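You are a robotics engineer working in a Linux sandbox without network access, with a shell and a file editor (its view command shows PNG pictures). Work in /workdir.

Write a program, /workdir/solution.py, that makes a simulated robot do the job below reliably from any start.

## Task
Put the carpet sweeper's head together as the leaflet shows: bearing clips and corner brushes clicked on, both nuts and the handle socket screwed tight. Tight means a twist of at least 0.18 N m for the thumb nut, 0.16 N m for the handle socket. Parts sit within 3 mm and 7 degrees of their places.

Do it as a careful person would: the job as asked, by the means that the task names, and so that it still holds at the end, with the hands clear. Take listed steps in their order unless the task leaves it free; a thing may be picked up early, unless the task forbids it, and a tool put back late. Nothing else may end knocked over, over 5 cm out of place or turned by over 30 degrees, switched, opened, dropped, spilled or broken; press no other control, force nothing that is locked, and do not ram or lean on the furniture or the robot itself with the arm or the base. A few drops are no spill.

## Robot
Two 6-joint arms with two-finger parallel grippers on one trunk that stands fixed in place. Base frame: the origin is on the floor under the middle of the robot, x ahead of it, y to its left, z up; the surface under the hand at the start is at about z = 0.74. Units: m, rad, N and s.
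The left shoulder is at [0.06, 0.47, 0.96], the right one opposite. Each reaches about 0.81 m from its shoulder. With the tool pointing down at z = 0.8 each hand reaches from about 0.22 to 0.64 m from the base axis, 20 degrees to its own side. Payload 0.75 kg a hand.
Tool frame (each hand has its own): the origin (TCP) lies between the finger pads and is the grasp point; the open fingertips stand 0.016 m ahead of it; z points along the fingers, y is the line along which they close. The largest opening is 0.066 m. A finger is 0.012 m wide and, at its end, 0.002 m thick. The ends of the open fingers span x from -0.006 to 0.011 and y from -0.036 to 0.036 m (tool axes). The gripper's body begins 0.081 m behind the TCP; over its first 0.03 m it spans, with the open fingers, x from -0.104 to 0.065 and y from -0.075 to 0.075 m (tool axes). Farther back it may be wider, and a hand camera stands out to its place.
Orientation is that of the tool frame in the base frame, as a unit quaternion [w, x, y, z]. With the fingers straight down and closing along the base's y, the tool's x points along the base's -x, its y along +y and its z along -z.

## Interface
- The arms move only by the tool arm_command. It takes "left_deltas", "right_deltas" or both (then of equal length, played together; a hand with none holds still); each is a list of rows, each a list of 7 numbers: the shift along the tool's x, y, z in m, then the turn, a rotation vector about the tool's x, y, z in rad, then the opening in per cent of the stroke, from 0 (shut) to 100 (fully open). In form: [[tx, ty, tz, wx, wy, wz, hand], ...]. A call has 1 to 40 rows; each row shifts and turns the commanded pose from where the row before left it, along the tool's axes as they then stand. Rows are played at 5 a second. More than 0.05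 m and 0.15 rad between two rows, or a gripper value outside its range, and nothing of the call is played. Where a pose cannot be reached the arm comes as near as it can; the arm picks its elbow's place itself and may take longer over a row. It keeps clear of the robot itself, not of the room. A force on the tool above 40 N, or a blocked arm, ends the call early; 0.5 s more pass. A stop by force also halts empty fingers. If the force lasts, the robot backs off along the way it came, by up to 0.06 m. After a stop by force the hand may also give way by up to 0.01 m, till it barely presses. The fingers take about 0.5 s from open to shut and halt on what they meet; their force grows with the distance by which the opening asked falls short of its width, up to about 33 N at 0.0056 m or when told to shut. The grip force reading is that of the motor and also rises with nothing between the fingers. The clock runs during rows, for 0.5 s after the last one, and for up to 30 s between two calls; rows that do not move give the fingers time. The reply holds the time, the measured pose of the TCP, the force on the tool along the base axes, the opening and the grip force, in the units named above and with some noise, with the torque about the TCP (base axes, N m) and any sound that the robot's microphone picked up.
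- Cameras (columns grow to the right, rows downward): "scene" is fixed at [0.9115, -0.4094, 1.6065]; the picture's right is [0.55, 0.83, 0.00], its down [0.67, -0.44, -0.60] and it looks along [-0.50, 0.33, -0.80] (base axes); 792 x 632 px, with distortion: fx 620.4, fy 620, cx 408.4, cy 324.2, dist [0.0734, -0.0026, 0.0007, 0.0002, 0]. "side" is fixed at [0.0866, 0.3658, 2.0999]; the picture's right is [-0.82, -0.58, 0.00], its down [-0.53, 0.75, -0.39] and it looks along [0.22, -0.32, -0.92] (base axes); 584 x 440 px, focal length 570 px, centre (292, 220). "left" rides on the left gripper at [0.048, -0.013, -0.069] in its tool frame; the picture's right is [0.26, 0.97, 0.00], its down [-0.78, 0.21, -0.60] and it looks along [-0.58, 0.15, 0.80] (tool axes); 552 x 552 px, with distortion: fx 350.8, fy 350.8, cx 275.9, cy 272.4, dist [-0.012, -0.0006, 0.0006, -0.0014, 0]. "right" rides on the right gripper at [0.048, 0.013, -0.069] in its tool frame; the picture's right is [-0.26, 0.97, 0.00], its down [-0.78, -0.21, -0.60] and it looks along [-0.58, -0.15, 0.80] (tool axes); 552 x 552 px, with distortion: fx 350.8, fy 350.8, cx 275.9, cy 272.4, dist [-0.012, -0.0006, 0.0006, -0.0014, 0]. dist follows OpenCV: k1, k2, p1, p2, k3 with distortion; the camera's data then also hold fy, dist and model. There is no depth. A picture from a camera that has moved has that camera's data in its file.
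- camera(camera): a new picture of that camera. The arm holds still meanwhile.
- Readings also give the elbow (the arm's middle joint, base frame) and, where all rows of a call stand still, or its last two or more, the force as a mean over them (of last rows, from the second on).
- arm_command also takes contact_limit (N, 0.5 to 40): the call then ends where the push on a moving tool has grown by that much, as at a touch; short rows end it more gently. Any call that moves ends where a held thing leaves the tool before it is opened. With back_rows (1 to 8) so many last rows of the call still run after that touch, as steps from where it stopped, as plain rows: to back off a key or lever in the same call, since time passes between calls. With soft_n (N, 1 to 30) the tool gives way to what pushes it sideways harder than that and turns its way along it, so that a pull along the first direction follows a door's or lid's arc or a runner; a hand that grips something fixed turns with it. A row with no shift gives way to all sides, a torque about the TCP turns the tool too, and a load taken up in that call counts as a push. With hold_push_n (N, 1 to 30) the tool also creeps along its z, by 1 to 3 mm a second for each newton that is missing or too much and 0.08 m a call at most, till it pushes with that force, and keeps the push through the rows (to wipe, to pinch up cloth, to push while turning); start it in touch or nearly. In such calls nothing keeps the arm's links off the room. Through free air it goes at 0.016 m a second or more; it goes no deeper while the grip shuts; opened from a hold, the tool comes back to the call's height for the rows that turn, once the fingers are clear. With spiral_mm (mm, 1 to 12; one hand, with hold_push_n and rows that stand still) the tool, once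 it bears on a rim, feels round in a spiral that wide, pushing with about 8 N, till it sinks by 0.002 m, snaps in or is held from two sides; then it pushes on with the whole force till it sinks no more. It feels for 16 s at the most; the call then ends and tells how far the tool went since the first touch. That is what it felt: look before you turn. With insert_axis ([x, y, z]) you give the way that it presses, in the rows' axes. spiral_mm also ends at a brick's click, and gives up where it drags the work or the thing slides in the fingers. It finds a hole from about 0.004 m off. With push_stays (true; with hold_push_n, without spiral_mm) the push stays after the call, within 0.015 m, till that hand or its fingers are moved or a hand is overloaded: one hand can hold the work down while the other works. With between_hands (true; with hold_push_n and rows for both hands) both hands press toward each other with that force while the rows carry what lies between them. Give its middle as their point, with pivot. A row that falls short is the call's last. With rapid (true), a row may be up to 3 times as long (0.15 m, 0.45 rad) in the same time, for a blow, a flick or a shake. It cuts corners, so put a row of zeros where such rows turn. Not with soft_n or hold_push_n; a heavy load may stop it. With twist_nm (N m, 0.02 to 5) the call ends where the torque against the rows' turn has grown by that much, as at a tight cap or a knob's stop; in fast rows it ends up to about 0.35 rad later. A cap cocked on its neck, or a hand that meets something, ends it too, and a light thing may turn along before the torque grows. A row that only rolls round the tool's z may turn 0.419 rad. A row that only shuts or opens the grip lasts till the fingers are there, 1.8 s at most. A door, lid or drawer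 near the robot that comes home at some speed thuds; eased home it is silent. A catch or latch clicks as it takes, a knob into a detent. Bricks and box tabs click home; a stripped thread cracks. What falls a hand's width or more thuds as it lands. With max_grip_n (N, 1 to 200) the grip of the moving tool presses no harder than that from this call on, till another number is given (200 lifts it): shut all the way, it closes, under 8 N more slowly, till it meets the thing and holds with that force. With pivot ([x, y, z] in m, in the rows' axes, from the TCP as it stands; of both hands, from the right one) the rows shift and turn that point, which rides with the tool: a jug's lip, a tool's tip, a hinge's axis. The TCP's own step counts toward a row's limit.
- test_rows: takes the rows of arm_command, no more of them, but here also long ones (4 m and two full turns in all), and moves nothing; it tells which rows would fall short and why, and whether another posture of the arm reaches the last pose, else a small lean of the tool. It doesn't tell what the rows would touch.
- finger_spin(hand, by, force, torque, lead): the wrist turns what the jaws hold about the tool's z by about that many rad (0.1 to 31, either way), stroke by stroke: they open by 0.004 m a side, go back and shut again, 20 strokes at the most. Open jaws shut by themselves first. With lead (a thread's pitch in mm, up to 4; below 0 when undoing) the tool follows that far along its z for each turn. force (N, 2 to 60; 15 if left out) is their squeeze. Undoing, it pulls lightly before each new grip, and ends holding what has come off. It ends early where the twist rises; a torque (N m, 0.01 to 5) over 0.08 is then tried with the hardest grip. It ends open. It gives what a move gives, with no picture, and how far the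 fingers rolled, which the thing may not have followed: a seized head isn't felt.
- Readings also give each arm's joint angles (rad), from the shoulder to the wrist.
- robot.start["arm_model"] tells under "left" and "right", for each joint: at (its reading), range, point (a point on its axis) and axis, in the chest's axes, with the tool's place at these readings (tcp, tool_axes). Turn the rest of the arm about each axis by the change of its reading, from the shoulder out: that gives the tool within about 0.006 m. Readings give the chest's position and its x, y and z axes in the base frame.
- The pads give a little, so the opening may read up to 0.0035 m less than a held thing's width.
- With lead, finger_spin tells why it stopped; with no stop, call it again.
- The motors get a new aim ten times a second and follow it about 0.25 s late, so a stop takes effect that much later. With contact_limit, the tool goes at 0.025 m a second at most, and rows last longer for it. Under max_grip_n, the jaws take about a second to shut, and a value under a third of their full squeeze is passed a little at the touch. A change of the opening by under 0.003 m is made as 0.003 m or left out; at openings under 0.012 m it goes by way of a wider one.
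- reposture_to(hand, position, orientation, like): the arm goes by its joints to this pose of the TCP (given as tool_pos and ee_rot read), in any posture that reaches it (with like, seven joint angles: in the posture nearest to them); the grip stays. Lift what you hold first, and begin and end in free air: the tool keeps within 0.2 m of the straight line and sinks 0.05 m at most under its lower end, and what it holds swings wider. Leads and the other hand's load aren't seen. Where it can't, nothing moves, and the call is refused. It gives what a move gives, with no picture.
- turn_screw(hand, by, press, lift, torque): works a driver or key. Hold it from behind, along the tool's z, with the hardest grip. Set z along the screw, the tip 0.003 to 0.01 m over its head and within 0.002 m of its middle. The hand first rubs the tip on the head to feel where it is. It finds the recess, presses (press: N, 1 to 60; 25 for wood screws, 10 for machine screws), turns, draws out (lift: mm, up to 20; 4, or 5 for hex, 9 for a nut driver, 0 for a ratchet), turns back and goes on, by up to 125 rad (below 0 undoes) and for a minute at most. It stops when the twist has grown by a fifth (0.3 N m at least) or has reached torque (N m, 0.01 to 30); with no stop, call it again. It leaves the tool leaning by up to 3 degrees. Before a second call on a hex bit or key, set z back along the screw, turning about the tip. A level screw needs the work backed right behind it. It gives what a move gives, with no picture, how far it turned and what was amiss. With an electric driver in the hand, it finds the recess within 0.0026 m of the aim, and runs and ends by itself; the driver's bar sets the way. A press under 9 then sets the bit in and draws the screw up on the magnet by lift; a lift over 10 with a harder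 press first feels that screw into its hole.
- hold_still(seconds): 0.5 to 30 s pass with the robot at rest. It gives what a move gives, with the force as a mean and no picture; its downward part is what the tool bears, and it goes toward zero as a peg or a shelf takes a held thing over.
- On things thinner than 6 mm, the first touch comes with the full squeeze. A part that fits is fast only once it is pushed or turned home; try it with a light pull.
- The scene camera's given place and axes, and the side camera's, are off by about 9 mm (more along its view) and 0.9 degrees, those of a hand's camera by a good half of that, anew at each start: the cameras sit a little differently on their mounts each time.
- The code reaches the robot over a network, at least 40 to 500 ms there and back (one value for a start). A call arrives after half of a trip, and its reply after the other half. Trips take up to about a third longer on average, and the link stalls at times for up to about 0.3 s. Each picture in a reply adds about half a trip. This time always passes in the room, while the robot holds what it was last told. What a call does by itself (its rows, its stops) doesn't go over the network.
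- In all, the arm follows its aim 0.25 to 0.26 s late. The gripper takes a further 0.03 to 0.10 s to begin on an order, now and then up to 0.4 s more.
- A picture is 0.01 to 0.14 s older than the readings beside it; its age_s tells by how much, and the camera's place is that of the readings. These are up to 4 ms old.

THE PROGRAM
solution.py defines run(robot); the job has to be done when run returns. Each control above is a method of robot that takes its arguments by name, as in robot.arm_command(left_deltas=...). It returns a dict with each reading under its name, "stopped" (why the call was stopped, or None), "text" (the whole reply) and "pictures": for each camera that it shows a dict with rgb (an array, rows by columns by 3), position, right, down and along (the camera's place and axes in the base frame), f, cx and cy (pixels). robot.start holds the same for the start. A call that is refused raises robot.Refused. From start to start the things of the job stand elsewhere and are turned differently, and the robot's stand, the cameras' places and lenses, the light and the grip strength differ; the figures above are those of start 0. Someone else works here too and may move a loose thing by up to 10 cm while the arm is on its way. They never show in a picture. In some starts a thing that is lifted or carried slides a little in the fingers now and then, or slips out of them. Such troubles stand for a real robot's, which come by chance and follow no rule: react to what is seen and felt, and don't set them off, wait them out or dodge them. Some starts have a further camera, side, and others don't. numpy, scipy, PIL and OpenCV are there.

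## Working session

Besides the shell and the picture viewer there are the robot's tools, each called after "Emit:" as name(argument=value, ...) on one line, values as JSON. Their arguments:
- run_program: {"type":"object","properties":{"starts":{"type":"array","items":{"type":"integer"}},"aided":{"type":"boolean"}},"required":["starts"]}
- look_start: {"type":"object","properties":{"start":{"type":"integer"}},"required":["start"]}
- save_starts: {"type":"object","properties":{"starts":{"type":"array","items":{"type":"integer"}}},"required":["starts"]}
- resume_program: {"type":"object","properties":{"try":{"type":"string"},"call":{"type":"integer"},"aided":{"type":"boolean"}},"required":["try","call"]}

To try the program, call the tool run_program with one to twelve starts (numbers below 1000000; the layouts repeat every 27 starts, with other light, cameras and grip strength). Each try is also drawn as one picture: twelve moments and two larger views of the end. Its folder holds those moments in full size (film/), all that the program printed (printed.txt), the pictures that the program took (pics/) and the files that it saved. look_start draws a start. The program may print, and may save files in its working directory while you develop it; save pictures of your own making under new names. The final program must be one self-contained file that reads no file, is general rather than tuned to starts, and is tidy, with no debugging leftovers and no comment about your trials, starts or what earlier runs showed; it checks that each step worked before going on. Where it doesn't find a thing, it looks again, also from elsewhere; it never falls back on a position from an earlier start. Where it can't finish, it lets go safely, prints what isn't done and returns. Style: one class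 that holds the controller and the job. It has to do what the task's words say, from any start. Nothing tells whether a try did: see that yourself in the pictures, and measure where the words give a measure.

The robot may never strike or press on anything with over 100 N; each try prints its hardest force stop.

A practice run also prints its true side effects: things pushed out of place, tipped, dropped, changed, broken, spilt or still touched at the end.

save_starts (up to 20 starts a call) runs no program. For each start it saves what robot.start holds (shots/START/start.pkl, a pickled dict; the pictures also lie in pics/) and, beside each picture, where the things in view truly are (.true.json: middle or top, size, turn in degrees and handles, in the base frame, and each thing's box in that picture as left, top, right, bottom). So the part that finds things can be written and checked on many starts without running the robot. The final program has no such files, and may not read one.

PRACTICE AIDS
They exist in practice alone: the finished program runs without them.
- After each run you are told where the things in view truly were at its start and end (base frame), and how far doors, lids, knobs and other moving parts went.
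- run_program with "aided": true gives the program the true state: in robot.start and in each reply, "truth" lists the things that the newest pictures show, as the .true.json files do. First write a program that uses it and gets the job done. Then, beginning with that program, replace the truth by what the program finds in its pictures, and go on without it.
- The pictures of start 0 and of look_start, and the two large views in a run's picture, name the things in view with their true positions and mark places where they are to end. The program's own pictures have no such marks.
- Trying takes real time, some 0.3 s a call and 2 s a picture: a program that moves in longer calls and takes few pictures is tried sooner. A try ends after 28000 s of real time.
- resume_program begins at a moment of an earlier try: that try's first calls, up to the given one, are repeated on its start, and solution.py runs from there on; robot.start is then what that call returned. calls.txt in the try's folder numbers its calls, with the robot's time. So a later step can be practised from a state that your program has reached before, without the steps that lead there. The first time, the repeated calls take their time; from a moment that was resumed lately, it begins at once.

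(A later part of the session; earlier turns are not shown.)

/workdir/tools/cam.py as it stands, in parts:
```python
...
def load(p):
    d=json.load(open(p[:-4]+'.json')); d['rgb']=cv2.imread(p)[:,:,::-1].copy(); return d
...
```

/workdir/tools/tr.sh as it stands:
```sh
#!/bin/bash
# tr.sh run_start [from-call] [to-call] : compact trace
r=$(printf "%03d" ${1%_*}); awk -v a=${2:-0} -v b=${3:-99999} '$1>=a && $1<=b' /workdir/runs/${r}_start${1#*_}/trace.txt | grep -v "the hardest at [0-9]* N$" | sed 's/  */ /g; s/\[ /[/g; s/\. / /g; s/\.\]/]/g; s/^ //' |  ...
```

Emit:
run_program(starts=[205,210,212,213,214,215,216,217,218,219], aided=true)

```text
start 205: the program ran to its end; ended at 1890 s after 1069 calls; force stops 0; side effects: none; picture: runs/041_start205/film.png
truly, at the start (base frame, m): brush roller middle [0.62, -0.335, 0.773], turned 0.0 degrees; sweeper wheel middle [0.529, -0.245, 0.773], turned 0.0 degrees; sweeper wheel middle [0.529, -0.303, 0.773], turned 0.0 degrees; fluff pan middle [0.422, 0.315, 0.771], turned -90.0 degrees; brush comb middle [0.415, 0.135, 0.771], turned -90.0 degrees; sweeper wheel middle [0.529, -0.361, 0.773], turned 0.0 degrees; sweeper wheel middle [0.529, -0.419, 0.773], turned 0.0 degrees; fluff pan middle [0.337, 0.321, 0.771], turned 56.0 degrees; brush comb middle [0.355, 0.135, 0.771], turned -90.0 degrees; sweeper hood middle [0.582, 0.248, 0.772], turned -81.0 degrees; handle yoke middle [0.415, -0.085, 0.775], turned 0.0 degrees; bearing clip middle [0.415, -0.303, 0.752], turned -2.0 degrees; corner brush middle [0.344, -0.108, 0.759], turned 94.0 degrees; thumb nut middle [0.301, 0.207, 0.747], turned -174.0 degrees; bearing clip middle [0.395, -0.219, 0.752], turned -11.0 degrees; corner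 brush middle [0.449, -0.428, 0.759], turned -135.0 degrees
truly, at the end (base frame, m): brush roller middle [0.558, -0.024, 0.775], turned 0.0 degrees; sweeper wheel middle [0.59, 0.06, 0.775], turned 0.0 degrees; sweeper wheel middle [0.526, 0.06, 0.775], turned 0.0 degrees; fluff pan middle [0.609, -0.025, 0.783], turned -90.0 degrees; brush comb middle [0.585, -0.025, 0.785], turned -90.0 degrees; sweeper wheel middle [0.59, -0.11, 0.775], turned 0.0 degrees; sweeper wheel middle [0.526, -0.11, 0.775], turned 0.0 degrees; fluff pan middle [0.507, -0.024, 0.783], turned -90.0 degrees; brush comb middle [0.531, -0.025, 0.785], turned -90.0 degrees; sweeper hood middle [0.558, -0.026, 0.799], turned 90.0 degrees; handle yoke middle [0.557, -0.025, 0.841], turned 90.0 degrees; bearing clip middle [0.558, 0.047, 0.79], turned 90.0 degrees; corner brush middle [0.478, 0.102, 0.774], turned -174.0 degrees; thumb nut middle [0.638, -0.025, 0.839], turned -89.0 degrees; bearing clip middle [0.558, -0.096, 0.79], turned 90.0 degrees; corner brush middle [0.478, -0.152, 0.774], turned -76.0 degrees

start 210: the program ran to its end; ended at 2043 s after 1139 calls; force stops 0; side effects: none; picture: runs/041_start210/film.png
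truly, at the start (base frame, m): brush roller middle [0.67, -0.285, 0.773], turned 0.0 degrees; sweeper wheel middle [0.58, -0.195, 0.773], turned 0.0 degrees; sweeper wheel middle [0.58, -0.253, 0.773], turned 0.0 degrees; fluff pan middle [0.472, 0.365, 0.771], turned -90.0 degrees; brush comb middle [0.465, 0.185, 0.771], turned -90.0 degrees; sweeper wheel middle [0.58, -0.311, 0.773], turned 0.0 degrees; sweeper wheel middle [0.58, -0.369, 0.773], turned 0.0 degrees; fluff pan middle [0.402, 0.365, 0.771], turned -90.0 degrees; brush comb middle [0.405, 0.185, 0.771], turned -90.0 degrees; sweeper hood middle [0.62, 0.325, 0.772], turned -90.0 degrees; handle yoke middle [0.465, -0.035, 0.775], turned 0.0 degrees; bearing clip middle [0.484, -0.23, 0.752], turned -34.0 degrees; corner brush middle [0.39, -0.292, 0.759], turned -70.0 degrees; thumb nut middle [0.361, 0.003, 0.749], turned 79.0 degrees; bearing clip middle [0.724, -0.259, 0.752], turned -106.0 degrees; corner brush middle [0.503, -0.307, 0.759], turned -155.0 degrees
truly, at the end (base frame, m): brush roller middle [0.608, 0.023, 0.775], turned 0.0 degrees; sweeper wheel middle [0.64, 0.108, 0.775], turned -1.0 degrees; sweeper wheel middle [0.577, 0.108, 0.775], turned 0.0 degrees; fluff pan middle [0.66, 0.022, 0.783], turned -90.0 degrees; brush comb middle [0.636, 0.023, 0.785], turned 90.0 degrees; sweeper wheel middle [0.641, -0.062, 0.775], turned 0.0 degrees; sweeper wheel middle [0.576, -0.062, 0.775], turned 0.0 degrees; fluff pan middle [0.556, 0.022, 0.783], turned -90.0 degrees; brush comb middle [0.583, 0.023, 0.785], turned 90.0 degrees; sweeper hood middle [0.608, 0.023, 0.799], turned -90.0 degrees; handle yoke middle [0.608, 0.023, 0.841], turned 90.0 degrees; bearing clip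 middle [0.608, -0.049, 0.79], turned 90.0 degrees; corner brush middle [0.529, 0.15, 0.774], turned 58.0 degrees; thumb nut middle [0.688, 0.023, 0.839], turned -157.0 degrees; bearing clip middle [0.609, 0.094, 0.79], turned -90.0 degrees; corner brush middle [0.528, -0.104, 0.774], turned -71.0 degrees
Setback: the comb has turned in the fingers.

start 212: the program ran to its end; ended at 1925 s after 1146 calls; force stops 0; side effects: none; picture: runs/041_start212/film.png
truly, at the start (base frame, m): brush roller middle [0.62, -0.335, 0.773], turned 0.0 degrees; sweeper wheel middle [0.53, -0.245, 0.773], turned 0.0 degrees; sweeper wheel middle [0.53, -0.303, 0.773], turned 0.0 degrees; fluff pan middle [0.422, 0.315, 0.771], turned -90.0 degrees; brush comb middle [0.415, 0.135, 0.771], turned -90.0 degrees; sweeper wheel middle [0.53, -0.361, 0.773], turned 0.0 degrees; sweeper wheel middle [0.53, -0.419, 0.773], turned 0.0 degrees; fluff pan middle [0.329, 0.322, 0.771], turned 85.0 degrees; brush comb middle [0.355, 0.135, 0.771], turned -90.0 degrees; sweeper hood middle [0.554, 0.257, 0.772], turned 93.0 degrees; handle yoke middle [0.415, -0.085, 0.775], turned 0.0 degrees; bearing clip middle [0.552, -0.195, 0.752], turned 160.0 degrees; corner brush middle [0.335, -0.219, 0.759], turned -90.0 degrees; thumb nut middle [0.337, 0.026, 0.755], turned -64.0 degrees; bearing clip middle [0.395, -0.29, 0.752], turned -180.0 degrees; corner brush middle [0.392, -0.476, 0.756], turned -145.0 degrees
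truly, at the end (base frame, m): brush roller middle [0.556, -0.026, 0.775], turned 0.0 degrees; sweeper wheel middle [0.588, 0.057, 0.775], turned 0.0 degrees; sweeper wheel middle [0.523, 0.057, 0.775], turned 0.0 degrees; fluff pan middle [0.606, -0.027, 0.783], turned 90.0 degrees; brush comb middle [0.583, -0.027, 0.785], turned -90.0 degrees; sweeper wheel middle [0.587, -0.113, 0.775], turned 1.0 degrees; sweeper wheel middle [0.523, -0.112, 0.775], turned 0.0 degrees; fluff pan middle [0.505, -0.026, 0.783], turned -90.0 degrees; brush comb middle [0.529, -0.027, 0.785], turned -90.0 degrees; sweeper hood middle [0.556, -0.027, 0.799], turned -90.0 degrees; handle yoke middle [0.555, -0.028, 0.841], turned 90.0 degrees; bearing clip middle [0.556, 0.044, 0.79], turned 90.0 degrees; corner brush middle [0.475, -0.154, 0.774], turned -34.0 degrees; thumb nut middle [0.635, -0.028, 0.839], turned -1.0 degrees; bearing clip middle [0.555, -0.099, 0.79], turned 90.0 degrees; corner brush middle [0.476, 0.1, 0.774], turned -146.0 degrees
Setback: stopped in row 8 (right hand): the held thing left the tool; the commanded pose is now the measured one.

start 213: the program ran to its end; ended at 1079 s after 667 calls; force stops 0; side effects: sweep yoke is still touched; picture: runs/041_start213/film.png
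truly, at the start (base frame, m): brush roller middle [0.67, -0.335, 0.773], turned 0.0 degrees; sweeper wheel middle [0.579, -0.245, 0.773], turned 0.0 degrees; sweeper wheel middle [0.579, -0.303, 0.773], turned 0.0 degrees; fluff pan middle [0.472, 0.315, 0.771], turned -90.0 degrees; brush comb middle [0.465, 0.135, 0.771], turned -90.0 degrees; sweeper wheel middle [0.579, -0.361, 0.773], turned 0.0 degrees; sweeper wheel middle [0.579, -0.419, 0.773], turned 0.0 degrees; fluff pan middle [0.402, 0.315, 0.771], turned -90.0 degrees; brush comb middle [0.405, 0.135, 0.771], turned -90.0 degrees; sweeper hood middle [0.62, 0.275, 0.772], turned -90.0 degrees; handle yoke middle [0.464, -0.066, 0.775], turned -1.0 degrees; bearing clip middle [0.511, -0.218, 0.752], turned -145.0 degrees; corner brush middle [0.405, -0.222, 0.759], turned 123.0 degrees; thumb nut middle [0.403, 0.029, 0.755], turned -176.0 degrees; bearing clip middle [0.453, -0.275, 0.752], turned 73.0 degrees; corner brush middle [0.418, -0.381, 0.759], turned -37.0 degrees
truly, at the end (base frame, m): brush roller middle [0.473, -0.2, 0.775], turned -1.0 degrees; sweeper wheel middle [0.506, -0.115, 0.775], turned -1.0 degrees; sweeper wheel middle [0.442, -0.114, 0.775], turned -1.0 degrees; fluff pan middle [0.524, -0.2, 0.783], turned -91.0 degrees; brush comb middle [0.499, -0.198, 0.785], turned -91.0 degrees; sweeper wheel middle [0.504, -0.284, 0.775], turned -1.0 degrees; sweeper wheel middle [0.44, -0.284, 0.775], turned -1.0 degrees; fluff pan middle [0.422, -0.199, 0.783], turned -91.0 degrees; brush comb middle [0.446, -0.199, 0.785], turned -91.0 degrees; sweeper hood middle [0.473, -0.2, 0.799], turned 89.0 degrees; handle yoke middle [0.459, -0.2, 0.918], turned 89.0 degrees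; bearing clip middle [0.474, -0.127, 0.79], turned 90.0 degrees; corner brush middle [0.395, -0.071, 0.774], turned 89.0 degrees; thumb nut middle [0.266, -0.143, 0.755], turned -177.0 degrees; bearing clip middle [0.472, -0.27, 0.79], turned 89.0 degrees; corner brush middle [0.392, -0.325, 0.774], turned 94.0 degrees
Setback: the yoke does not go in.
Setback: no place to put the yoke down.
Setback: no place to put the yoke down.
Setback: no place to put the yoke down.
Setback: no place to put the yoke down.
Setback: no place to put the yoke down.
Setback: no place to put the yoke down.
Setback: no place to put the yoke down.

start 214: the program ran to its end; ended at 2128 s after 1386 calls; force stops 0; side effects: none; picture: runs/041_start214/film.png
truly, at the start (base frame, m): brush roller middle [0.57, -0.335, 0.773], turned 0.0 degrees; sweeper wheel middle [0.48, -0.245, 0.773], turned 0.0 degrees; sweeper wheel middle [0.48, -0.303, 0.773], turned 0.0 degrees; fluff pan middle [0.372, 0.315, 0.771], turned -90.0 degrees; brush comb middle [0.365, 0.135, 0.771], turned -90.0 degrees; sweeper wheel middle [0.48, -0.361, 0.773], turned 0.0 degrees; sweeper wheel middle [0.48, -0.419, 0.773], turned 0.0 degrees; fluff pan middle [0.302, 0.315, 0.771], turned -90.0 degrees; brush comb middle [0.305, 0.135, 0.771], turned -90.0 degrees; sweeper hood middle [0.52, 0.275, 0.772], turned -90.0 degrees; handle yoke middle [0.365, -0.085, 0.775], turned 0.0 degrees; bearing clip middle [0.361, -0.237, 0.752], turned -174.0 degrees; corner brush middle [0.365, -0.471, 0.757], turned 100.0 degrees; thumb nut middle [0.305, -0.015, 0.755], turned -90.0 degrees; bearing clip middle [0.53, -0.2, 0.752], turned 114.0 degrees; corner brush middle [0.425,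 -0.474, 0.756], turned -110.0 degrees
truly, at the end (base frame, m): brush roller middle [0.508, -0.028, 0.775], turned 0.0 degrees; sweeper wheel middle [0.54, 0.057, 0.775], turned 0.0 degrees; sweeper wheel middle [0.476, 0.058, 0.775], turned 0.0 degrees; fluff pan middle [0.559, -0.026, 0.783], turned -90.0 degrees; brush comb middle [0.535, -0.027, 0.785], turned -90.0 degrees; sweeper wheel middle [0.539, -0.112, 0.775], turned 0.0 degrees; sweeper wheel middle [0.475, -0.112, 0.775], turned 0.0 degrees; fluff pan middle [0.455, -0.026, 0.783], turned -90.0 degrees; brush comb middle [0.482, -0.027, 0.785], turned -90.0 degrees; sweeper hood middle [0.507, -0.027, 0.799], turned -90.0 degrees; handle yoke middle [0.507, -0.028, 0.841], turned 90.0 degrees; corner brush middle [0.428, 0.1, 0.774], turned -155.0 degrees; thumb nut middle [0.588, -0.028, 0.839], turned 13.0 degrees; corner brush middle [0.427, -0.154, 0.774], turned -148.0 degrees; thumb nut middle [0.428, -0.027, 0.839], turned 135.0 degrees; handle socket middle [0.507, -0.028, 0.884], turned 86.0 degrees

start 215: the program ran to its end; ended at 1567 s after 1040 calls; force stops 0; side effects: none; picture: runs/041_start215/film.png
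truly, at the start (base frame, m): brush roller middle [0.62, -0.335, 0.773], turned 0.0 degrees; sweeper wheel middle [0.53, -0.245, 0.773], turned 0.0 degrees; sweeper wheel middle [0.53, -0.303, 0.773], turned 0.0 degrees; fluff pan middle [0.422, 0.315, 0.771], turned -90.0 degrees; brush comb middle [0.415, 0.135, 0.771], turned -90.0 degrees; sweeper wheel middle [0.53, -0.361, 0.773], turned 0.0 degrees; sweeper wheel middle [0.53, -0.419, 0.773], turned 0.0 degrees; fluff pan middle [0.352, 0.315, 0.771], turned -90.0 degrees; brush comb middle [0.355, 0.135, 0.771], turned -90.0 degrees; sweeper hood middle [0.585, 0.307, 0.772], turned 95.0 degrees; handle yoke middle [0.415, -0.085, 0.775], turned 0.0 degrees; bearing clip middle [0.423, -0.308, 0.752], turned -42.0 degrees; corner brush middle [0.357, -0.191, 0.759], turned -1.0 degrees; thumb nut middle [0.301, 0.036, 0.747], turned -31.0 degrees; bearing clip middle [0.478, -0.268, 0.752], turned -25.0 degrees; corner brush middle [0.465, -0.402, 0.759], turned 5.0 degrees
truly, at the end (base frame, m): brush roller middle [0.558, -0.025, 0.775], turned 0.0 degrees; sweeper wheel middle [0.59, 0.059, 0.775], turned 0.0 degrees; sweeper wheel middle [0.526, 0.06, 0.775], turned 0.0 degrees; fluff pan middle [0.61, -0.025, 0.783], turned 90.0 degrees; brush comb middle [0.585, -0.026, 0.785], turned -90.0 degrees; sweeper wheel middle [0.589, -0.11, 0.775], turned 0.0 degrees; sweeper wheel middle [0.525, -0.11, 0.775], turned 0.0 degrees; fluff pan middle [0.506, -0.025, 0.783], turned 90.0 degrees; brush comb middle [0.53, -0.026, 0.785], turned -90.0 degrees; sweeper hood middle [0.557, -0.026, 0.799], turned -90.0 degrees; handle yoke middle [0.558, -0.025, 0.841], turned 90.0 degrees; bearing clip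 middle [0.557, -0.097, 0.79], turned 90.0 degrees; corner brush middle [0.479, 0.102, 0.774], turned 28.0 degrees; thumb nut middle [0.638, -0.026, 0.839], turned 65.0 degrees; bearing clip middle [0.558, 0.046, 0.79], turned 90.0 degrees; corner brush middle [0.477, -0.152, 0.774], turned 69.0 degrees

start 216: the program ran to its end; ended at 1534 s after 1026 calls; force stops 0; side effects: none; picture: runs/041_start216/film.png
truly, at the start (base frame, m): brush roller middle [0.62, -0.335, 0.773], turned 0.0 degrees; sweeper wheel middle [0.529, -0.245, 0.773], turned 0.0 degrees; sweeper wheel middle [0.529, -0.303, 0.773], turned 0.0 degrees; fluff pan middle [0.422, 0.353, 0.771], turned -74.0 degrees; brush comb middle [0.415, 0.135, 0.771], turned -90.0 degrees; sweeper wheel middle [0.529, -0.361, 0.773], turned 0.0 degrees; sweeper wheel middle [0.529, -0.419, 0.773], turned 0.0 degrees; fluff pan middle [0.352, 0.315, 0.771], turned -90.0 degrees; brush comb middle [0.355, 0.135, 0.771], turned -90.0 degrees; sweeper hood middle [0.57, 0.275, 0.772], turned -90.0 degrees; handle yoke middle [0.415, -0.085, 0.775], turned 0.0 degrees; bearing clip middle [0.4, -0.324, 0.752], turned -68.0 degrees; corner brush middle [0.381, -0.243, 0.759], turned -104.0 degrees; thumb nut middle [0.314, 0.085, 0.752], turned 154.0 degrees; bearing clip middle [0.453, -0.189, 0.752], turned 113.0 degrees; corner brush middle [0.392, -0.46, 0.759], turned 90.0 degrees
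truly, at the end (base frame, m): brush roller middle [0.557, -0.025, 0.775], turned 0.0 degrees; sweeper wheel middle [0.588, 0.06, 0.775], turned 0.0 degrees; sweeper wheel middle [0.524, 0.06, 0.775], turned 0.0 degrees; fluff pan middle [0.504, -0.026, 0.783], turned -90.0 degrees; brush comb middle [0.583, -0.026, 0.785], turned -90.0 degrees; sweeper wheel middle [0.589, -0.11, 0.775], turned 0.0 degrees; sweeper wheel middle [0.525, -0.11, 0.775], turned 0.0 degrees; fluff pan middle [0.607, -0.026, 0.783], turned -90.0 degrees; brush comb middle [0.53, -0.026, 0.785], turned -89.0 degrees; sweeper hood middle [0.557, -0.025, 0.799], turned -90.0 degrees; handle yoke middle [0.556, -0.026, 0.841], turned 90.0 degrees; bearing clip middle [0.557, -0.096, 0.79], turned 91.0 degrees; corner brush middle [0.476, 0.102, 0.774], turned -90.0 degrees; thumb nut middle [0.637, -0.024, 0.839], turned -4.0 degrees; bearing clip middle [0.556, 0.047, 0.79], turned 91.0 degrees; corner brush middle [0.477, -0.152, 0.774], turned 69.0 degrees
Setback: the nut was missed.

start 217: the program ran to its end; ended at 2211 s after 1158 calls; force stops 0; side effects: none; picture: runs/041_start217/film.png
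truly, at the start (base frame, m): brush roller middle [0.62, -0.285, 0.773], turned 0.0 degrees; sweeper wheel middle [0.529, -0.195, 0.773], turned 0.0 degrees; sweeper wheel middle [0.529, -0.253, 0.773], turned 0.0 degrees; fluff pan middle [0.36, 0.315, 0.771], turned -180.0 degrees; brush comb middle [0.415, 0.185, 0.771], turned -90.0 degrees; sweeper wheel middle [0.529, -0.311, 0.773], turned 0.0 degrees; sweeper wheel middle [0.529, -0.369, 0.773], turned 0.0 degrees; fluff pan middle [0.363, 0.452, 0.771], turned 97.0 degrees; brush comb middle [0.355, 0.185, 0.771], turned -90.0 degrees; sweeper hood middle [0.57, 0.325, 0.772], turned -90.0 degrees; handle yoke middle [0.415, -0.035, 0.775], turned 0.0 degrees; bearing clip middle [0.672, -0.258, 0.752], turned 76.0 degrees; corner brush middle [0.31, -0.235, 0.756], turned -77.0 degrees; thumb nut middle [0.438, 0.088, 0.755], turned 11.0 degrees; bearing clip middle [0.438, -0.209, 0.752], turned 159.0 degrees; corner brush middle [0.455, -0.349, 0.759], turned 84.0 degrees
truly, at the end (base frame, m): brush roller middle [0.558, 0.023, 0.775], turned 0.0 degrees; sweeper wheel middle [0.589, 0.109, 0.775], turned 0.0 degrees; sweeper wheel middle [0.525, 0.109, 0.775], turned 179.0 degrees; fluff pan middle [0.506, 0.025, 0.783], turned 90.0 degrees; brush comb middle [0.584, 0.024, 0.785], turned 90.0 degrees; sweeper wheel middle [0.589, -0.061, 0.775], turned 0.0 degrees; sweeper wheel middle [0.525, -0.061, 0.775], turned 0.0 degrees; fluff pan middle [0.608, 0.023, 0.783], turned 90.0 degrees; brush comb middle [0.53, 0.025, 0.785], turned -90.0 degrees; sweeper hood middle [0.556, 0.024, 0.799], turned -90.0 degrees; handle yoke middle [0.556, 0.024, 0.841], turned 90.0 degrees; bearing clip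 middle [0.557, 0.096, 0.79], turned -90.0 degrees; corner brush middle [0.478, 0.152, 0.774], turned 102.0 degrees; thumb nut middle [0.637, 0.024, 0.839], turned 165.0 degrees; bearing clip middle [0.557, -0.047, 0.79], turned 90.0 degrees; corner brush middle [0.477, -0.102, 0.774], turned 117.0 degrees
Setback: the roller does not go in.
Setback: the roller does not sit right.
Setback: stopped in row 13 (right hand): the held thing left the tool; the commanded pose is now the measured one.

start 218: the program ran to its end; ended at 1805 s after 1038 calls; force stops 0; side effects: none; picture: runs/041_start218/film.png
truly, at the start (base frame, m): brush roller middle [0.67, -0.335, 0.773], turned 0.0 degrees; sweeper wheel middle [0.579, -0.245, 0.773], turned 0.0 degrees; sweeper wheel middle [0.579, -0.303, 0.773], turned 0.0 degrees; fluff pan middle [0.472, 0.315, 0.771], turned -90.0 degrees; brush comb middle [0.465, 0.135, 0.771], turned -90.0 degrees; sweeper wheel middle [0.579, -0.361, 0.773], turned 0.0 degrees; sweeper wheel middle [0.579, -0.419, 0.773], turned 0.0 degrees; fluff pan middle [0.356, 0.354, 0.768], turned -95.0 degrees; brush comb middle [0.405, 0.135, 0.771], turned -90.0 degrees; sweeper hood middle [0.62, 0.275, 0.772], turned -90.0 degrees; handle yoke middle [0.465, -0.085, 0.775], turned 0.0 degrees; bearing clip middle [0.49, -0.255, 0.762], turned -90.0 degrees; corner brush middle [0.457, -0.387, 0.759], turned 38.0 degrees; thumb nut middle [0.363, -0.063, 0.751], turned 83.0 degrees; bearing clip middle [0.471, -0.228, 0.752], turned 77.0 degrees; corner brush middle [0.417, -0.46, 0.759], turned 13.0 degrees
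truly, at the end (base frame, m): brush roller middle [0.615, -0.027, 0.775], turned 0.0 degrees; sweeper wheel middle [0.648, 0.058, 0.775], turned -1.0 degrees; sweeper wheel middle [0.584, 0.059, 0.775], turned 0.0 degrees; fluff pan middle [0.564, -0.026, 0.783], turned 90.0 degrees; brush comb middle [0.643, -0.026, 0.785], turned -90.0 degrees; sweeper wheel middle [0.646, -0.111, 0.775], turned 0.0 degrees; sweeper wheel middle [0.582, -0.111, 0.775], turned 0.0 degrees; fluff pan middle [0.667, -0.026, 0.783], turned 90.0 degrees; brush comb middle [0.589, -0.026, 0.785], turned -90.0 degrees; sweeper hood middle [0.614, -0.027, 0.799], turned 89.0 degrees; handle yoke middle [0.615, -0.026, 0.841], turned 90.0 degrees; corner brush middle [0.535, -0.153, 0.774], turned 66.0 degrees; thumb nut middle [0.695, -0.027, 0.839], turned 176.0 degrees; bearing clip middle [0.615, -0.098, 0.79], turned 90.0 degrees; corner brush middle [0.536, 0.101, 0.774], turned 39.0 degrees; thumb nut middle [0.535, -0.026, 0.839], turned 89.0 degrees

start 219: the program ran to its end; ended at 2387 s after 1365 calls; force stops 0; side effects: none; picture: runs/041_start219/film.png
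truly, at the start (base frame, m): brush roller middle [0.57, -0.285, 0.773], turned 0.0 degrees; sweeper wheel middle [0.48, -0.195, 0.773], turned 0.0 degrees; sweeper wheel middle [0.48, -0.253, 0.773], turned 0.0 degrees; fluff pan middle [0.372, 0.365, 0.771], turned -90.0 degrees; brush comb middle [0.365, 0.185, 0.771], turned -90.0 degrees; sweeper wheel middle [0.48, -0.311, 0.773], turned 0.0 degrees; sweeper wheel middle [0.48, -0.369, 0.773], turned 0.0 degrees; fluff pan middle [0.302, 0.365, 0.771], turned -90.0 degrees; brush comb middle [0.305, 0.185, 0.771], turned -90.0 degrees; sweeper hood middle [0.52, 0.325, 0.772], turned -90.0 degrees; handle yoke middle [0.365, -0.035, 0.775], turned 0.0 degrees; bearing clip middle [0.426, -0.182, 0.752], turned 175.0 degrees; corner brush middle [0.295, -0.294, 0.759], turned 25.0 degrees; thumb nut middle [0.272, 0.041, 0.755], turned -177.0 degrees; bearing clip middle [0.587, -0.16, 0.752], turned 63.0 degrees; corner brush middle [0.277, -0.386, 0.759], turned 114.0 degrees
truly, at the end (base frame, m): brush roller middle [0.509, 0.024, 0.775], turned 179.0 degrees; sweeper wheel middle [0.541, 0.108, 0.775], turned -1.0 degrees; sweeper wheel middle [0.477, 0.108, 0.775], turned -1.0 degrees; fluff pan middle [0.559, 0.023, 0.783], turned -90.0 degrees; brush comb middle [0.535, 0.023, 0.785], turned 90.0 degrees; sweeper wheel middle [0.54, -0.062, 0.775], turned -1.0 degrees; sweeper wheel middle [0.476, -0.062, 0.775], turned -1.0 degrees; fluff pan middle [0.458, 0.023, 0.783], turned 89.0 degrees; brush comb middle [0.482, 0.022, 0.785], turned -91.0 degrees; sweeper hood middle [0.508, 0.022, 0.799], turned 90.0 degrees; handle yoke middle [0.509, 0.023, 0.841], turned 90.0 degrees; bearing clip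 middle [0.509, 0.094, 0.79], turned -91.0 degrees; corner brush middle [0.43, 0.151, 0.774], turned -174.0 degrees; thumb nut middle [0.589, 0.022, 0.839], turned -1.0 degrees; bearing clip middle [0.508, -0.049, 0.79], turned 90.0 degrees; corner brush middle [0.427, -0.103, 0.774], turned 80.0 degrees
Setback: the roller does not go in.
Setback: the roller does not go in.
Setback: the roller does not sit right.
Setback: the comb does not go in.
Setback: the comb does not sit right.
```

```bash
cd /workdir; mkdir -p keep; for d in runs/041_*; do cp $d/trace.txt keep/$(basename $d).txt; echo $d $(grep -c TROUBLE $d/trace.txt) "$(tail -1 $d/trace.txt | cut -c1-100)"; grep TROUBLE $d/trace.txt | cut -c1-110; done
```

```text
runs/041_start205 0 1069  1889  == finished
runs/041_start210 1 1139  2043  == finished
 563  1047    TROUBLE the comb has turned in the fingers
runs/041_start212 1 1146  1925  == finished
 744  1259    TROUBLE stopped in row 8 (right hand): the held thing left the tool; the commanded pose is now t
runs/041_start213 8  667  1079  Traceback (most recent call last): | else: assert job.persist(f,*a) | AssertionError | 
 644  1048    TROUBLE the yoke does not go in
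 648  1053    TROUBLE no place to put the yoke down
 652  1059    TROUBLE no place to put the yoke down
 655  1063    TROUBLE no place to put the yoke down
 658  1067    TROUBLE no place to put the yoke down
 661  1071    TROUBLE no place to put the yoke down
 664  1075    TROUBLE no place to put the yoke down
 667  1079    TROUBLE no place to put the yoke down
runs/041_start214 0 1386  2128  == finished
runs/041_start215 0 1040  1566  == finished
runs/041_start216 1 1026  1534  == finished
 763  1160    TROUBLE the nut was missed
runs/041_start217 3 1158  2211  == finished
 258   552    TROUBLE the roller does not go in
 300   627    TROUBLE the roller does not sit right
 459   917    TROUBLE stopped in row 13 (right hand): the held thing left the tool; the commanded pose is now 
runs/041_start218 0 1038  1805  == finished
runs/041_start219 5 1365  2387  == finished
 228   408    TROUBLE the roller does not go in
 301   546    TROUBLE the roller does not go in
 355   628    TROUBLE the roller does not sit right
 783  1397    TROUBLE the comb does not go in
 828  1479    TROUBLE the comb does not sit right
```

```bash
cd /workdir; W=170 tools/tr.sh 41_213 590 650 | head -90; grep -n "adopt yoke\|examine yoke" runs/041_start213/trace.txt
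```

```text
590 960 see r S0.75 b0.64 f0.00 hood s0.82 [-41.5 302.5 24.5] t0
591 962 shift r miss [-0.6 -0.2 -1.3] F [-6 -10 3] w49.8 
592 962 see r S0.77 b0.00 f0.00 hood s0.78 [-41.6 302.5 24.5] t0
593 964 shift r miss [1 1.2 1.6] F [-10 -15 4] w49.8 
594 964 see r S0.76 b0.00 f0.00 hood s0.76 [-41.6 302.6 24.5] t0
595 966 shift r miss [1.1 1.1 1.3] F [-2 -4 3] w49.8 
596 966 see r S0.78 b0.00 f0.00 hood s0.77 [-41.5 302.6 24.5] t0
597 967 grip r 0.0 -> 33.4
598 969 shift r miss [-1.4 -1.3 -3.6] F [2 2 -7] w33.4 
601 974 see r S0.00 b0.86 f0.00 hood s0.75 err [-1.3 -0.6 80.7] [-0.4 1 -0.1] in hand [-6.3 -0.1 28.8]
602 976 shift r miss [-0.4 0.2 -2.6] F [1 0 3] w33.4 [-0.6 0.2 35.4] [-0.2 0.3 -0.1]
603 976 see r S0.00 b0.00 f0.00 hood s0.73 err [-0.6 0.2 35.4] [-0.3 0.3 -0.1] in hand [-6.3 -0.1 28.8]
604 978 shift r miss [-0.2 -0 -1.6] F [7 6 -5] w33.4 [-0.3 -0.1 36.3] [-0.2 0.2 -0.2]
605 978 see r S0.00 b0.00 f0.00 hood s0.74 err [-0.3 -0.1 36.4] [-0.2 0.1 -0.2] in hand [-6.2 -0.1 28.8]
606 980 shift r miss [-0.9 -0.1 -1.6] F [0 2 2] w33.4 [-1 -0.2 28.7] [-0.3 0.2 -0.1]
607 981 shift r miss [-0.9 -0.4 -2.4] F [1 3 2] w33.4 [-1 -0.5 20.3] [-0.3 0.2 -0.1]
608 983 shift r miss [-1.1 -0.3 -2.6] F [-0 2 2] w33.4 [-1.2 -0.4 11.7] [-0.2 0.3 -0.2]
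609 984 shift r miss [-1.2 -0.7 -2.9] F [0 0 2] w33.4 [-1.3 -0.8 2.7] [-0.2 0.4 -0.1]
610 986 shift r miss [-0.9 -0.4 0.5] F [-3 -0 8] w33.4 [-0.9 -0.3 -0.5] [0 0.1 0.1]
611 986 see r S0.00 b0.00 f0.00 hood s0.69 err [-0.9 -0.4 -0.4] [-0.1 0.1 0.1] in hand [-6.3 -0 28.7]
611 986 release hood@[-1 -1 51]t0 r>[-0 -0 52]SEAT 
612 987 grip r 44.0 -> 44.2
613 990 shift r miss [0.3 -0.3 0.8] F [-1 -2 -6] w44.4 
614 990 see r S0.00 b0.60 f0.00 hood s0.80 err [-0.7 -1 -0.2] [-0 0.2 -0.2] yoke:0.36
614 990 == step 18 call 614
614 990 install yoke [0 0 93]
614 990 plan yoke@[-147 -59 27]t0 r>[-0 -0 93]SEAT lean 0 0 goal tilt 0 cpu 0.3
614 990 insert yoke@[-147 -59 27]t0 r>[-0 -0 93]SEAT
614 990 pick yoke@[-147 -59 27]t0 r>[-0 -0 93]SEAT
617 996 see r S0.59 b0.73 f0.67 yoke s0.55 [-146.3 -60.6 25.2] t1
618 998 shift r miss [-0.2 -0.6 0.1] F [-2 -3 2] w40.4 
619 998 see r S0.63 b0.74 f0.68 yoke s0.46 [-146.2 -60.6 25.2] t1
620 1000 shift r miss [-0.4 -0.5 -0.2] F [2 0 3] w40.4 
621 1000 see r S0.59 b0.74 f0.71 yoke s0.46 [-146.1 -60.7 25.2] t1
622 1002 grip r 0.0 -> 23.2
623 1004 shift r miss [0 0.5 -0.2] F [-1 -1 -7] w23.2 
626 1010 see r S0.00 b0.73 f0.00 yoke s0.52 err [-1.8 -0.9 32.1] [0.2 1.7 0.2] in hand [2.1 0.1 -1.4]
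627 1011 shift r miss [-0 0.4 -0.6] F [2 1 2] w23.2 [-0 0.5 22.2] [-0.1 0.4 0.2]
628 1011 see r S0.00 b0.75 f0.00 yoke s0.50 err [0.2 0.5 21.9] [-0 0.3 0.2] in hand [2.1 0.1 -1.4]
628 1011 feel right yoke@[1 0 115]t0 [0 0 93] 0.0203 0.0014
630 1019 see r S0.00 b0.73 f0.00 yoke s0.52 err [-5.5 -1.1 13.2] [0.4 5 -0 ] in hand [-1.4 0.2 -1.9]
631 1021 shift r miss [0.5 0.1 -0 ] F [10 6 -2] w23.2 [0.5 0.1 22.8] [-0.1 0.2 -0.1]
632 1021 swivel yoke 0.50 [-123.3 123.4 -5.3]
632 1021 see r S0.00 b0.74 f0.00 yoke s0.50 err [0.5 0 22.8] [0 0.4 -0.1] in hand [-1.4 0.2 -1.9]
632 1021 feel right yoke@[1 -0 116]t1 [0 0 93] 0.0203 0.0019
634 1028 see r S0.00 b0.74 f0.00 yoke s0.51 err [-2.5 -1.2 14 ] [-0.4 4.1 0.1] in hand [-1.3 0.2 -2.3]
635 1030 shift r miss [-0.3 1 -0.1] F [11 6 -3] w23.2 [-0.4 1 22.7] [0.1 0.3 0 ]
636 1030 swivel yoke 0.49 [-121.2 121.1 -9 ]
636 1030 see r S0.00 b0.76 f0.00 yoke s0.49 err [-0.5 0.7 22.9] [0.2 0.6 -0.1] in hand [-1.3 0.3 -2.4]
637 1032 shift r miss [0.1 -0.3 0.8] F [10 6 -2] w23.2 [0.1 -0.3 23.7] [-0 0.3 -0.2]
638 1032 swivel yoke 0.49 [-121.1 121 -9 ]
638 1032 see r S0.00 b0.76 f0.00 yoke s0.49 err [0.1 -0.1 23.5] [0.1 0.4 -0.2] in hand [-1.2 0.3 -2.4]
638 1032 feel right yoke@[1 -0 117]t0 [0 0 93] 0.0203 0.0024
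640 1039 see r S0.00 b0.76 f0.00 yoke s0.52 err [-1.5 -2.1 12.4] [-0.1 5.3 0 ] in hand [0.4 0.3 -2.6]
641 1041 shift r miss [0.2 0.1 -0.3] F [9 7 -3] w23.2 [0.2 0.1 22.5] [0.1 0.1 -0.3]
642 1041 swivel yoke 0.46 [-118.3 118.1 -13.4]
642 1041 see r S0.00 b0.79 f0.00 yoke s0.46 err [0.1 0.1 22.7] [0.3 0.4 -0.4] in hand [0.4 0.4 -2.6]
642 1041 feel right yoke@[1 0 116]t1 [0 0 93] 0.0203 0.0029
644 1048 swivel yoke 0.48 [-115.4 115.3 -18.1]
644 1048 see r S0.00 b0.76 f0.00 yoke s0.48 err [-1.3 -2 11.6] [-0.6 5.7 -0.1] in hand [1.7 0.4 -2.8]
644 1048 TROUBLE the yoke does not go in
644 1048 withdraw
646 1052 shift r miss [0.1 -0.1 -0.8] F [-0 -1 -6] w23.2 [-1.4 -2.4 40.7] [-0.7 6 -0.6]
648 1053 swivel yoke 0.48 [-115.4 115.2 -17.9]
648 1053 see r S0.00 b0.75 f0.00 yoke s0.48 err [-1.4 -2.6 41.1] [-0.4 5.9 -0.7] in hand [1.8 0.4 -2.9]
648 1053 put_away right yoke@[0 -2 134]t6
648 1053 TROUBLE no place to put the yoke down
648 1053 withdraw
650 1058 shift r miss [0 -0.2 -1 ] F [-1 0 -7] w23.2 [-1.1 -2.5 71.5] [-0.4 5.8 -0.7]
30:  29    47   adopt yoke [-145.  -60.   27.]  0.0007
```

```bash
cd /workdir; W=150 tools/tr.sh 41_210 484 640 | grep -v "shift" | head -100
```

```text
485 894 see r S0.68 b0.68 f0.00 pan s0.64 [-169.4 261.4 23 ] t0
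487 896 see r S0.63 b0.64 f0.00 pan s0.61 [-169.3 261.3 23 ] t0
489 898 see r S0.64 b0.66 f0.00 pan s0.64 [-169.3 261.2 23 ] t0
490 900 grip r 0.0 -> 10.9
495 915 see r S0.66 b0.81 f0.54 pan s0.68 err [0.1 0.2 95.6] [0 0.8 -0.2] in hand [-6 -0.1 23.7]
497 919 see r S0.58 b0.63 f0.61 pan s0.72 err [-0.4 -0.9 25.6] [-0.1 0.4 0.1] in hand [-6 -0.1 23.6]
499 921 see r S0.62 b0.68 f0.57 pan s0.71 err [0 -0.1 26.1] [0.1 0.1 0.1] in hand [-6 -0.1 23.6] pan:0.42
503 927 see r S0.57 b0.55 f0.55 pan s0.71 err [-0.5 -0.5 0.3] [-0 0.2 0.4] in hand [-6 -0.1 23.6] clip:0.43
503 927 release pan@[-53 -1 35]t0 r>[-52 -1 35]SEAT 
504 929 grip r 21.6 -> 21.8
506 932 see r S0.63 b0.76 f0.58 pan s0.69 err [-0.5 -0.7 0 ] [0.1 0.8 0.5]
506 932 == step 12 call 506
506 932 install comb [26 0 38]
506 932 plan comb@[-145 160 22]t0 r>[26 -0 38]SEAT lean 0 0 goal tilt 0 cpu 0.0
506 932 insert comb@[-145 160 22]t0 r>[26 -0 38]SEAT
506 932 pick comb@[-145 160 22]t0 r>[26 -0 38]SEAT
510 945 see r S0.76 b0.71 f0.55 comb s0.86 [-145 160 22.1] t0
512 947 see r S0.67 b0.65 f0.53 comb s0.83 [-145 160 22.1] t0
514 950 see r S0.68 b0.69 f0.51 comb s0.83 [-145.5 160.9 22.4] t2
516 952 see r S0.65 b0.69 f0.53 comb s0.81 [-145.5 161.9 22.7] t3
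517 954 grip r 0.0 -> 6.1
521 965 swivel comb 0.69 [127.2 126.4 0.2]
521 965 see r S0.68 b0.79 f0.63 comb s0.69 err [0.1 0.2 51.8] [-0.2 0.7 0.5] in hand [25.8 -0 26.2] wheel:0.45
523 968 see r S0.68 b0.78 f0.67 comb s0.65 err [0 0.5 20 ] [-0.1 0.2 0.1] in hand [25.8 0 26.1] pan:0.42
523 968 feel right comb@[26 -0 58]t0 [26 0 38] 0.0177 0.0014
525 976 see r S0.68 b0.74 f0.60 comb s0.77 err [-0.4 -1 10.9] [-0.3 -1.2 -0.1] in hand [25.2 -0.3 26.7]
528 980 see r S0.59 b0.75 f0.43 comb s0.79 err [0.2 -0.8 0.9] [-0.7 -0.1 -0 ] in hand [25.3 -0.3 25.9]
528 980 release comb@[26 -2 39]t1 r>[26 -0 38]SEAT 
529 982 grip r 17.0 -> 17.1
531 984 see r S0.62 b0.80 f0.61 comb s0.81 err [1.5 -2.2 1.8] [0 -1 0] pan:0.39
534 989 see r S0.65 b0.79 f0.65 comb s0.82 err [1.3 0.2 -1 ] [-1.5 2.5 -1 ]
534 989 == step 13 call 534
534 989 install comb [-26 0 38]
534 989 plan comb@[-205 160 23]t0 r>[-27 -1 38]SEAT lean 0 0 goal tilt 0 cpu 0.1
534 989 insert comb@[-205 160 23]t0 r>[-27 -1 38]SEAT
534 989 pick comb@[-205 160 23]t0 r>[-27 -1 38]SEAT
537 994 see r S0.76 b0.75 f0.00 comb s0.84 [-204.9 160 22.9] t0
539 997 see r S0.71 b0.73 f0.00 comb s0.77 [-204.9 160 22.8] t1
541 999 see r S0.70 b0.75 f0.00 comb s0.74 [-205.2 159.6 22.9] t1
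543 1001 see r S0.65 b0.73 f0.00 comb s0.75 [-204.9 160 23 ] t2
544 1003 grip r 0.0 -> 6.1
548 1011 see r S0.67 b0.71 f0.65 comb s0.73 err [1.1 -0.4 45.8] [0.5 -0.5 0 ] in hand [-16.3 -0.1 33.2]
550 1014 see r S0.65 b0.65 f0.57 comb s0.78 err [-0.2 0.4 19.2] [-0 -0.2 0.1] in hand [-16.4 -0.1 33.2] wheel:0.44
552 1016 see r S0.64 b0.59 f0.57 comb s0.76 err [-0.5 0.3 20.3] [0.1 -0.1 0.1] in hand [-16.4 -0.1 33.1] wheel:0.38
552 1016 feel right comb@[-28 -0 58]t0 [-26 0 38] 0.0177 0.0014
554 1024 see r S0.64 b0.72 f0.56 comb s0.76 err [-0.7 -2.2 12.3] [-0.4 0.4 -0.3] in hand [-16.2 -0.2 33.2] wheel:0.43
557 1028 see r S0.62 b0.76 f0.60 comb s0.71 err [0.1 0.3 7.5] [-2.6 -0.1 -0.3] in hand [-15.2 -0.1 33.8]
557 1028 feel right comb@[-27 -0 46]t3 [-26 0 38] 0.0107 0.0020
560 1037 see r S0.64 b0.85 f0.64 comb s0.76 err [0.1 -4.5 4.9] [-7.8 0.1 -0.3] in hand [-11.2 0 35.1]
560 1037 feel right comb@[-27 -5 43]t8 [-26 0 38] 0.0144 0.0030
563 1047 see r S0.66 b0.84 f0.61 comb s0.74 err [0.3 -3.1 5.6] [-6.8 0.4 -0.3] in hand [-7.7 0.3 35.4] pan:0.37
563 1047 TROUBLE the comb has turned in the fingers
563 1047 withdraw
567 1053 see r S0.66 b0.73 f0.73 comb s0.76 err [1.5 -4.4 53.4] [-9.5 0.2 -0.8] in hand [-7.3 0.4 34.4]
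567 1053 put_away right comb@[-25 -5 91]t9
567 1053 put comb@[-25 -5 91]t9 r>[-145 160 23]
570 1059 swivel comb 0.66 [114.6 -116 -26.5]
570 1059 see r S0.71 b0.78 f0.64 comb s0.66 [-146 158.8 50.7] t4 in hand [-6 -0.6 35 ]
572 1061 see r S0.71 b0.73 f0.58 comb s0.73 [-143.8 166.1 29.1] t2 in hand [-11.1 -0.6 36.3]
573 1064 release comb@[-144 162 26]t1 r>[-145 160 23]
574 1066 grip r 17.0 -> 17.0
576 1068 see r S0.54 b0.75 f0.67 comb s0.68 [-141.4 158.5 25.3] t2
576 1068 seek
576 1068 install comb [-26 0 38]
576 1068 plan comb@[-141 158 25]t2 r>[-27 -0 38]SEAT lean 2 0 goal tilt 0 cpu 0.1
576 1068 insert comb@[-141 158 25]t2 r>[-27 -0 38]SEAT
576 1068 pick comb@[-141 158 25]t2 r>[-27 -0 38]SEAT
579 1077 see r S0.66 b0.69 f0.61 comb s0.86 [-142.1 162.8 24.3] t2
581 1080 see r S0.70 b0.71 f0.59 comb s0.84 [-142.3 162 23.7] t0
583 1082 see r S0.70 b0.72 f0.56 comb s0.82 [-142.4 161.6 23.3] t1
585 1084 see r S0.70 b0.72 f0.56 comb s0.82 [-142.4 161.6 23.3] t1
586 1086 grip r 0.0 -> 6.1
590 1097 swivel comb 0.60 [127.2 126.9 -0.4]
590 1097 see r S0.71 b0.81 f0.71 comb s0.60 err [-0.8 -1.1 50.6] [0 0.7 0.1] in hand [25.5 0 25.5] wheel:0.45 yoke:0.39
592 1100 see r S0.72 b0.81 f0.77 comb s0.75 err [0.3 0.3 19 ] [0.3 -1.4 -0.1] in hand [25.3 -0.4 25.9] clip:0.30
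594 1102 see r S0.74 b0.80 f0.71 comb s0.70 err [-0.9 -1.4 20.5] [-0.3 -0.1 -0 ] in hand [25.9 -0.3 25.1]
594 1102 feel right comb@[-28 -1 58]t0 [-26 0 38] 0.0177 0.0014
596 1110 see r S0.68 b0.85 f0.71 comb s0.74 err [-0.2 -1.7 12.7] [-0.7 0.2 0.1] in hand [26.4 -0.3 24.3]
599 1114 see r S0.65 b0.81 f0.73 comb s0.76 err [-0.4 -1.8 0.6] [-0.5 0.2 0.1] in hand [26.7 -0.2 23.8]
599 1114 release comb@[-28 -2 38]t1 r>[-27 -0 38]SEAT 
600 1116 grip r 17.0 -> 17.0
602 1119 see r S0.62 b0.81 f0.57 comb s0.83 err [1 -2.5 1.3] [-0.1 0.2 0 ]
605 1124 see r S0.67 b0.68 f0.64 comb s0.80 err [1 -0.5 -0.1] [-0.2 0.9 0 ]
605 1124 == step 14 call 605
605 1124 install brush [-80 127 26]
605 1124 plan brush@[-99 -194 11]t0 r>[-81 127 26]SEAT lean 0 0 goal tilt 0 cpu 1.0
605 1124 insert brush@[-99 -194 11]t0 r>[-81 127 26]SEAT
605 1124 pick brush@[-99 -194 11]t0 r>[-81 127 26]SEAT
608 1130 see r S0.63 b0.67 f0.66 brush s0.72 [-98.4 -194.2 11 ] t0
610 1134 see r S0.70 b0.72 f0.71 brush s0.70 [-98.4 -194.4 11 ] t0
612 1136 see r S0.67 b0.67 f0.68 brush s0.61 [-98.4 -194.5 11 ] t0 pan:0.30
614 1138 see r S0.68 b0.68 f0.67 brush s0.57 [-98.4 -194.5 11 ] t0
615 1140 grip r 0.0 -> 16.6
619 1151 see r S0.67 b0.65 f0.65 brush s0.62 err [-1 -0.4 33.9] [3.4 0.4 0.3] in hand [4.4 -0.1 15.2]
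621 1153 see r S0.61 b0.58 f0.64 brush s0.66 err [-0.2 0.4 13.1] [0.2 0.2 0.1] in hand [4.4 -0.1 15.3]
623 1156 see r S0.59 b0.59 f0.64 brush s0.66 err [0.3 -0.6 14 ] [-0.1 -0 0.1] in hand [4.4 -0.2 15.3]
626 1160 see r S0.59 b0.57 f0.64 brush s0.66 err [-0.4 0.9 0.1] [0.3 -0.2 0.1] in hand [4.4 -0.2 15.3] wheel:0.16
626 1160 release brush@[-81 128 26]t0 r>[-81 127 26]SEAT 
627 1162 grip r 28.0 -> 27.7
629 1165 see r S0.60 b0.60 f0.61 brush s0.67 err [-0.5 -0.5 0.7] [1.7 -0.4 0.3] wheel:0.30
```

```bash
cd /workdir; ls shots | tr '\n' ' '; ls shots/24 shots/24/pics; cat > /tmp/t5.py <<'E'
import json,glob,os,numpy as np
for d in sorted(glob.glob('/workdir/shots/*'),key=lambda d:int(os.path.basename(d))):
    T={}
    for f in glob.glob(d+'/pics/*.true.json'):
        J=json.load(open(f)); J=J['things'] if isinstance(J,dict) and 'things' in J else J
        for x in J: T[(x['name'],tuple(x.get('centre') or x.get('top')))]=x
    r=[x for x in T.values() if x['name']=='brush roller']
    if not r: print(d,'no roller'); continue
    o=np.array(r[0]['centre'])-[0.06,-0.31,0.025]
    out=[]
    for x in T.values():
        c=(np.array(x['centre'])-o)*1e3
        if 'yoke' in x['name'] and (np.abs(c-[-145,-60,27]).max()>2.1 or abs((x['yaw']+90)%180-90)>1): out.append(('yoke',c.round().tolist(),x['yaw']))
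        if 'comb' in x['name'] and min(np.abs(c-[a,160,23]).max() for a in (-145,-205))>2.1: out.append(('comb',c.round().tolist(),x['yaw']))
        if 'wheel' in x['name'] and min(np.abs(c-[-30.5,a,25]).max() for a in (-220,-278,-336,-394))>2.1: out.append(('wheel',c.round().tolist(),x['yaw']))
    if out: print(os.path.basename(d),out)
E
python /tmp/t5.py
```

```text
0 1 10 11 12 13 14 15 16 17 18 19 2 20 21 22 23 24 25 26 27 28 3 4 5 6 7 8 9 shots/24:
pics
start.pkl

shots/24/pics:
000_left.json
000_left.png
000_left.true.json
000_right.json
000_right.png
000_right.true.json
000_scene.json
000_scene.png
000_scene.true.json
000_side.json
000_side.png
000_side.true.json
10 [('yoke', [-144.0, -16.0, 27.0], -3.0)]
24 [('yoke', [-146.0, -41.0, 27.0], -1.0)]
```

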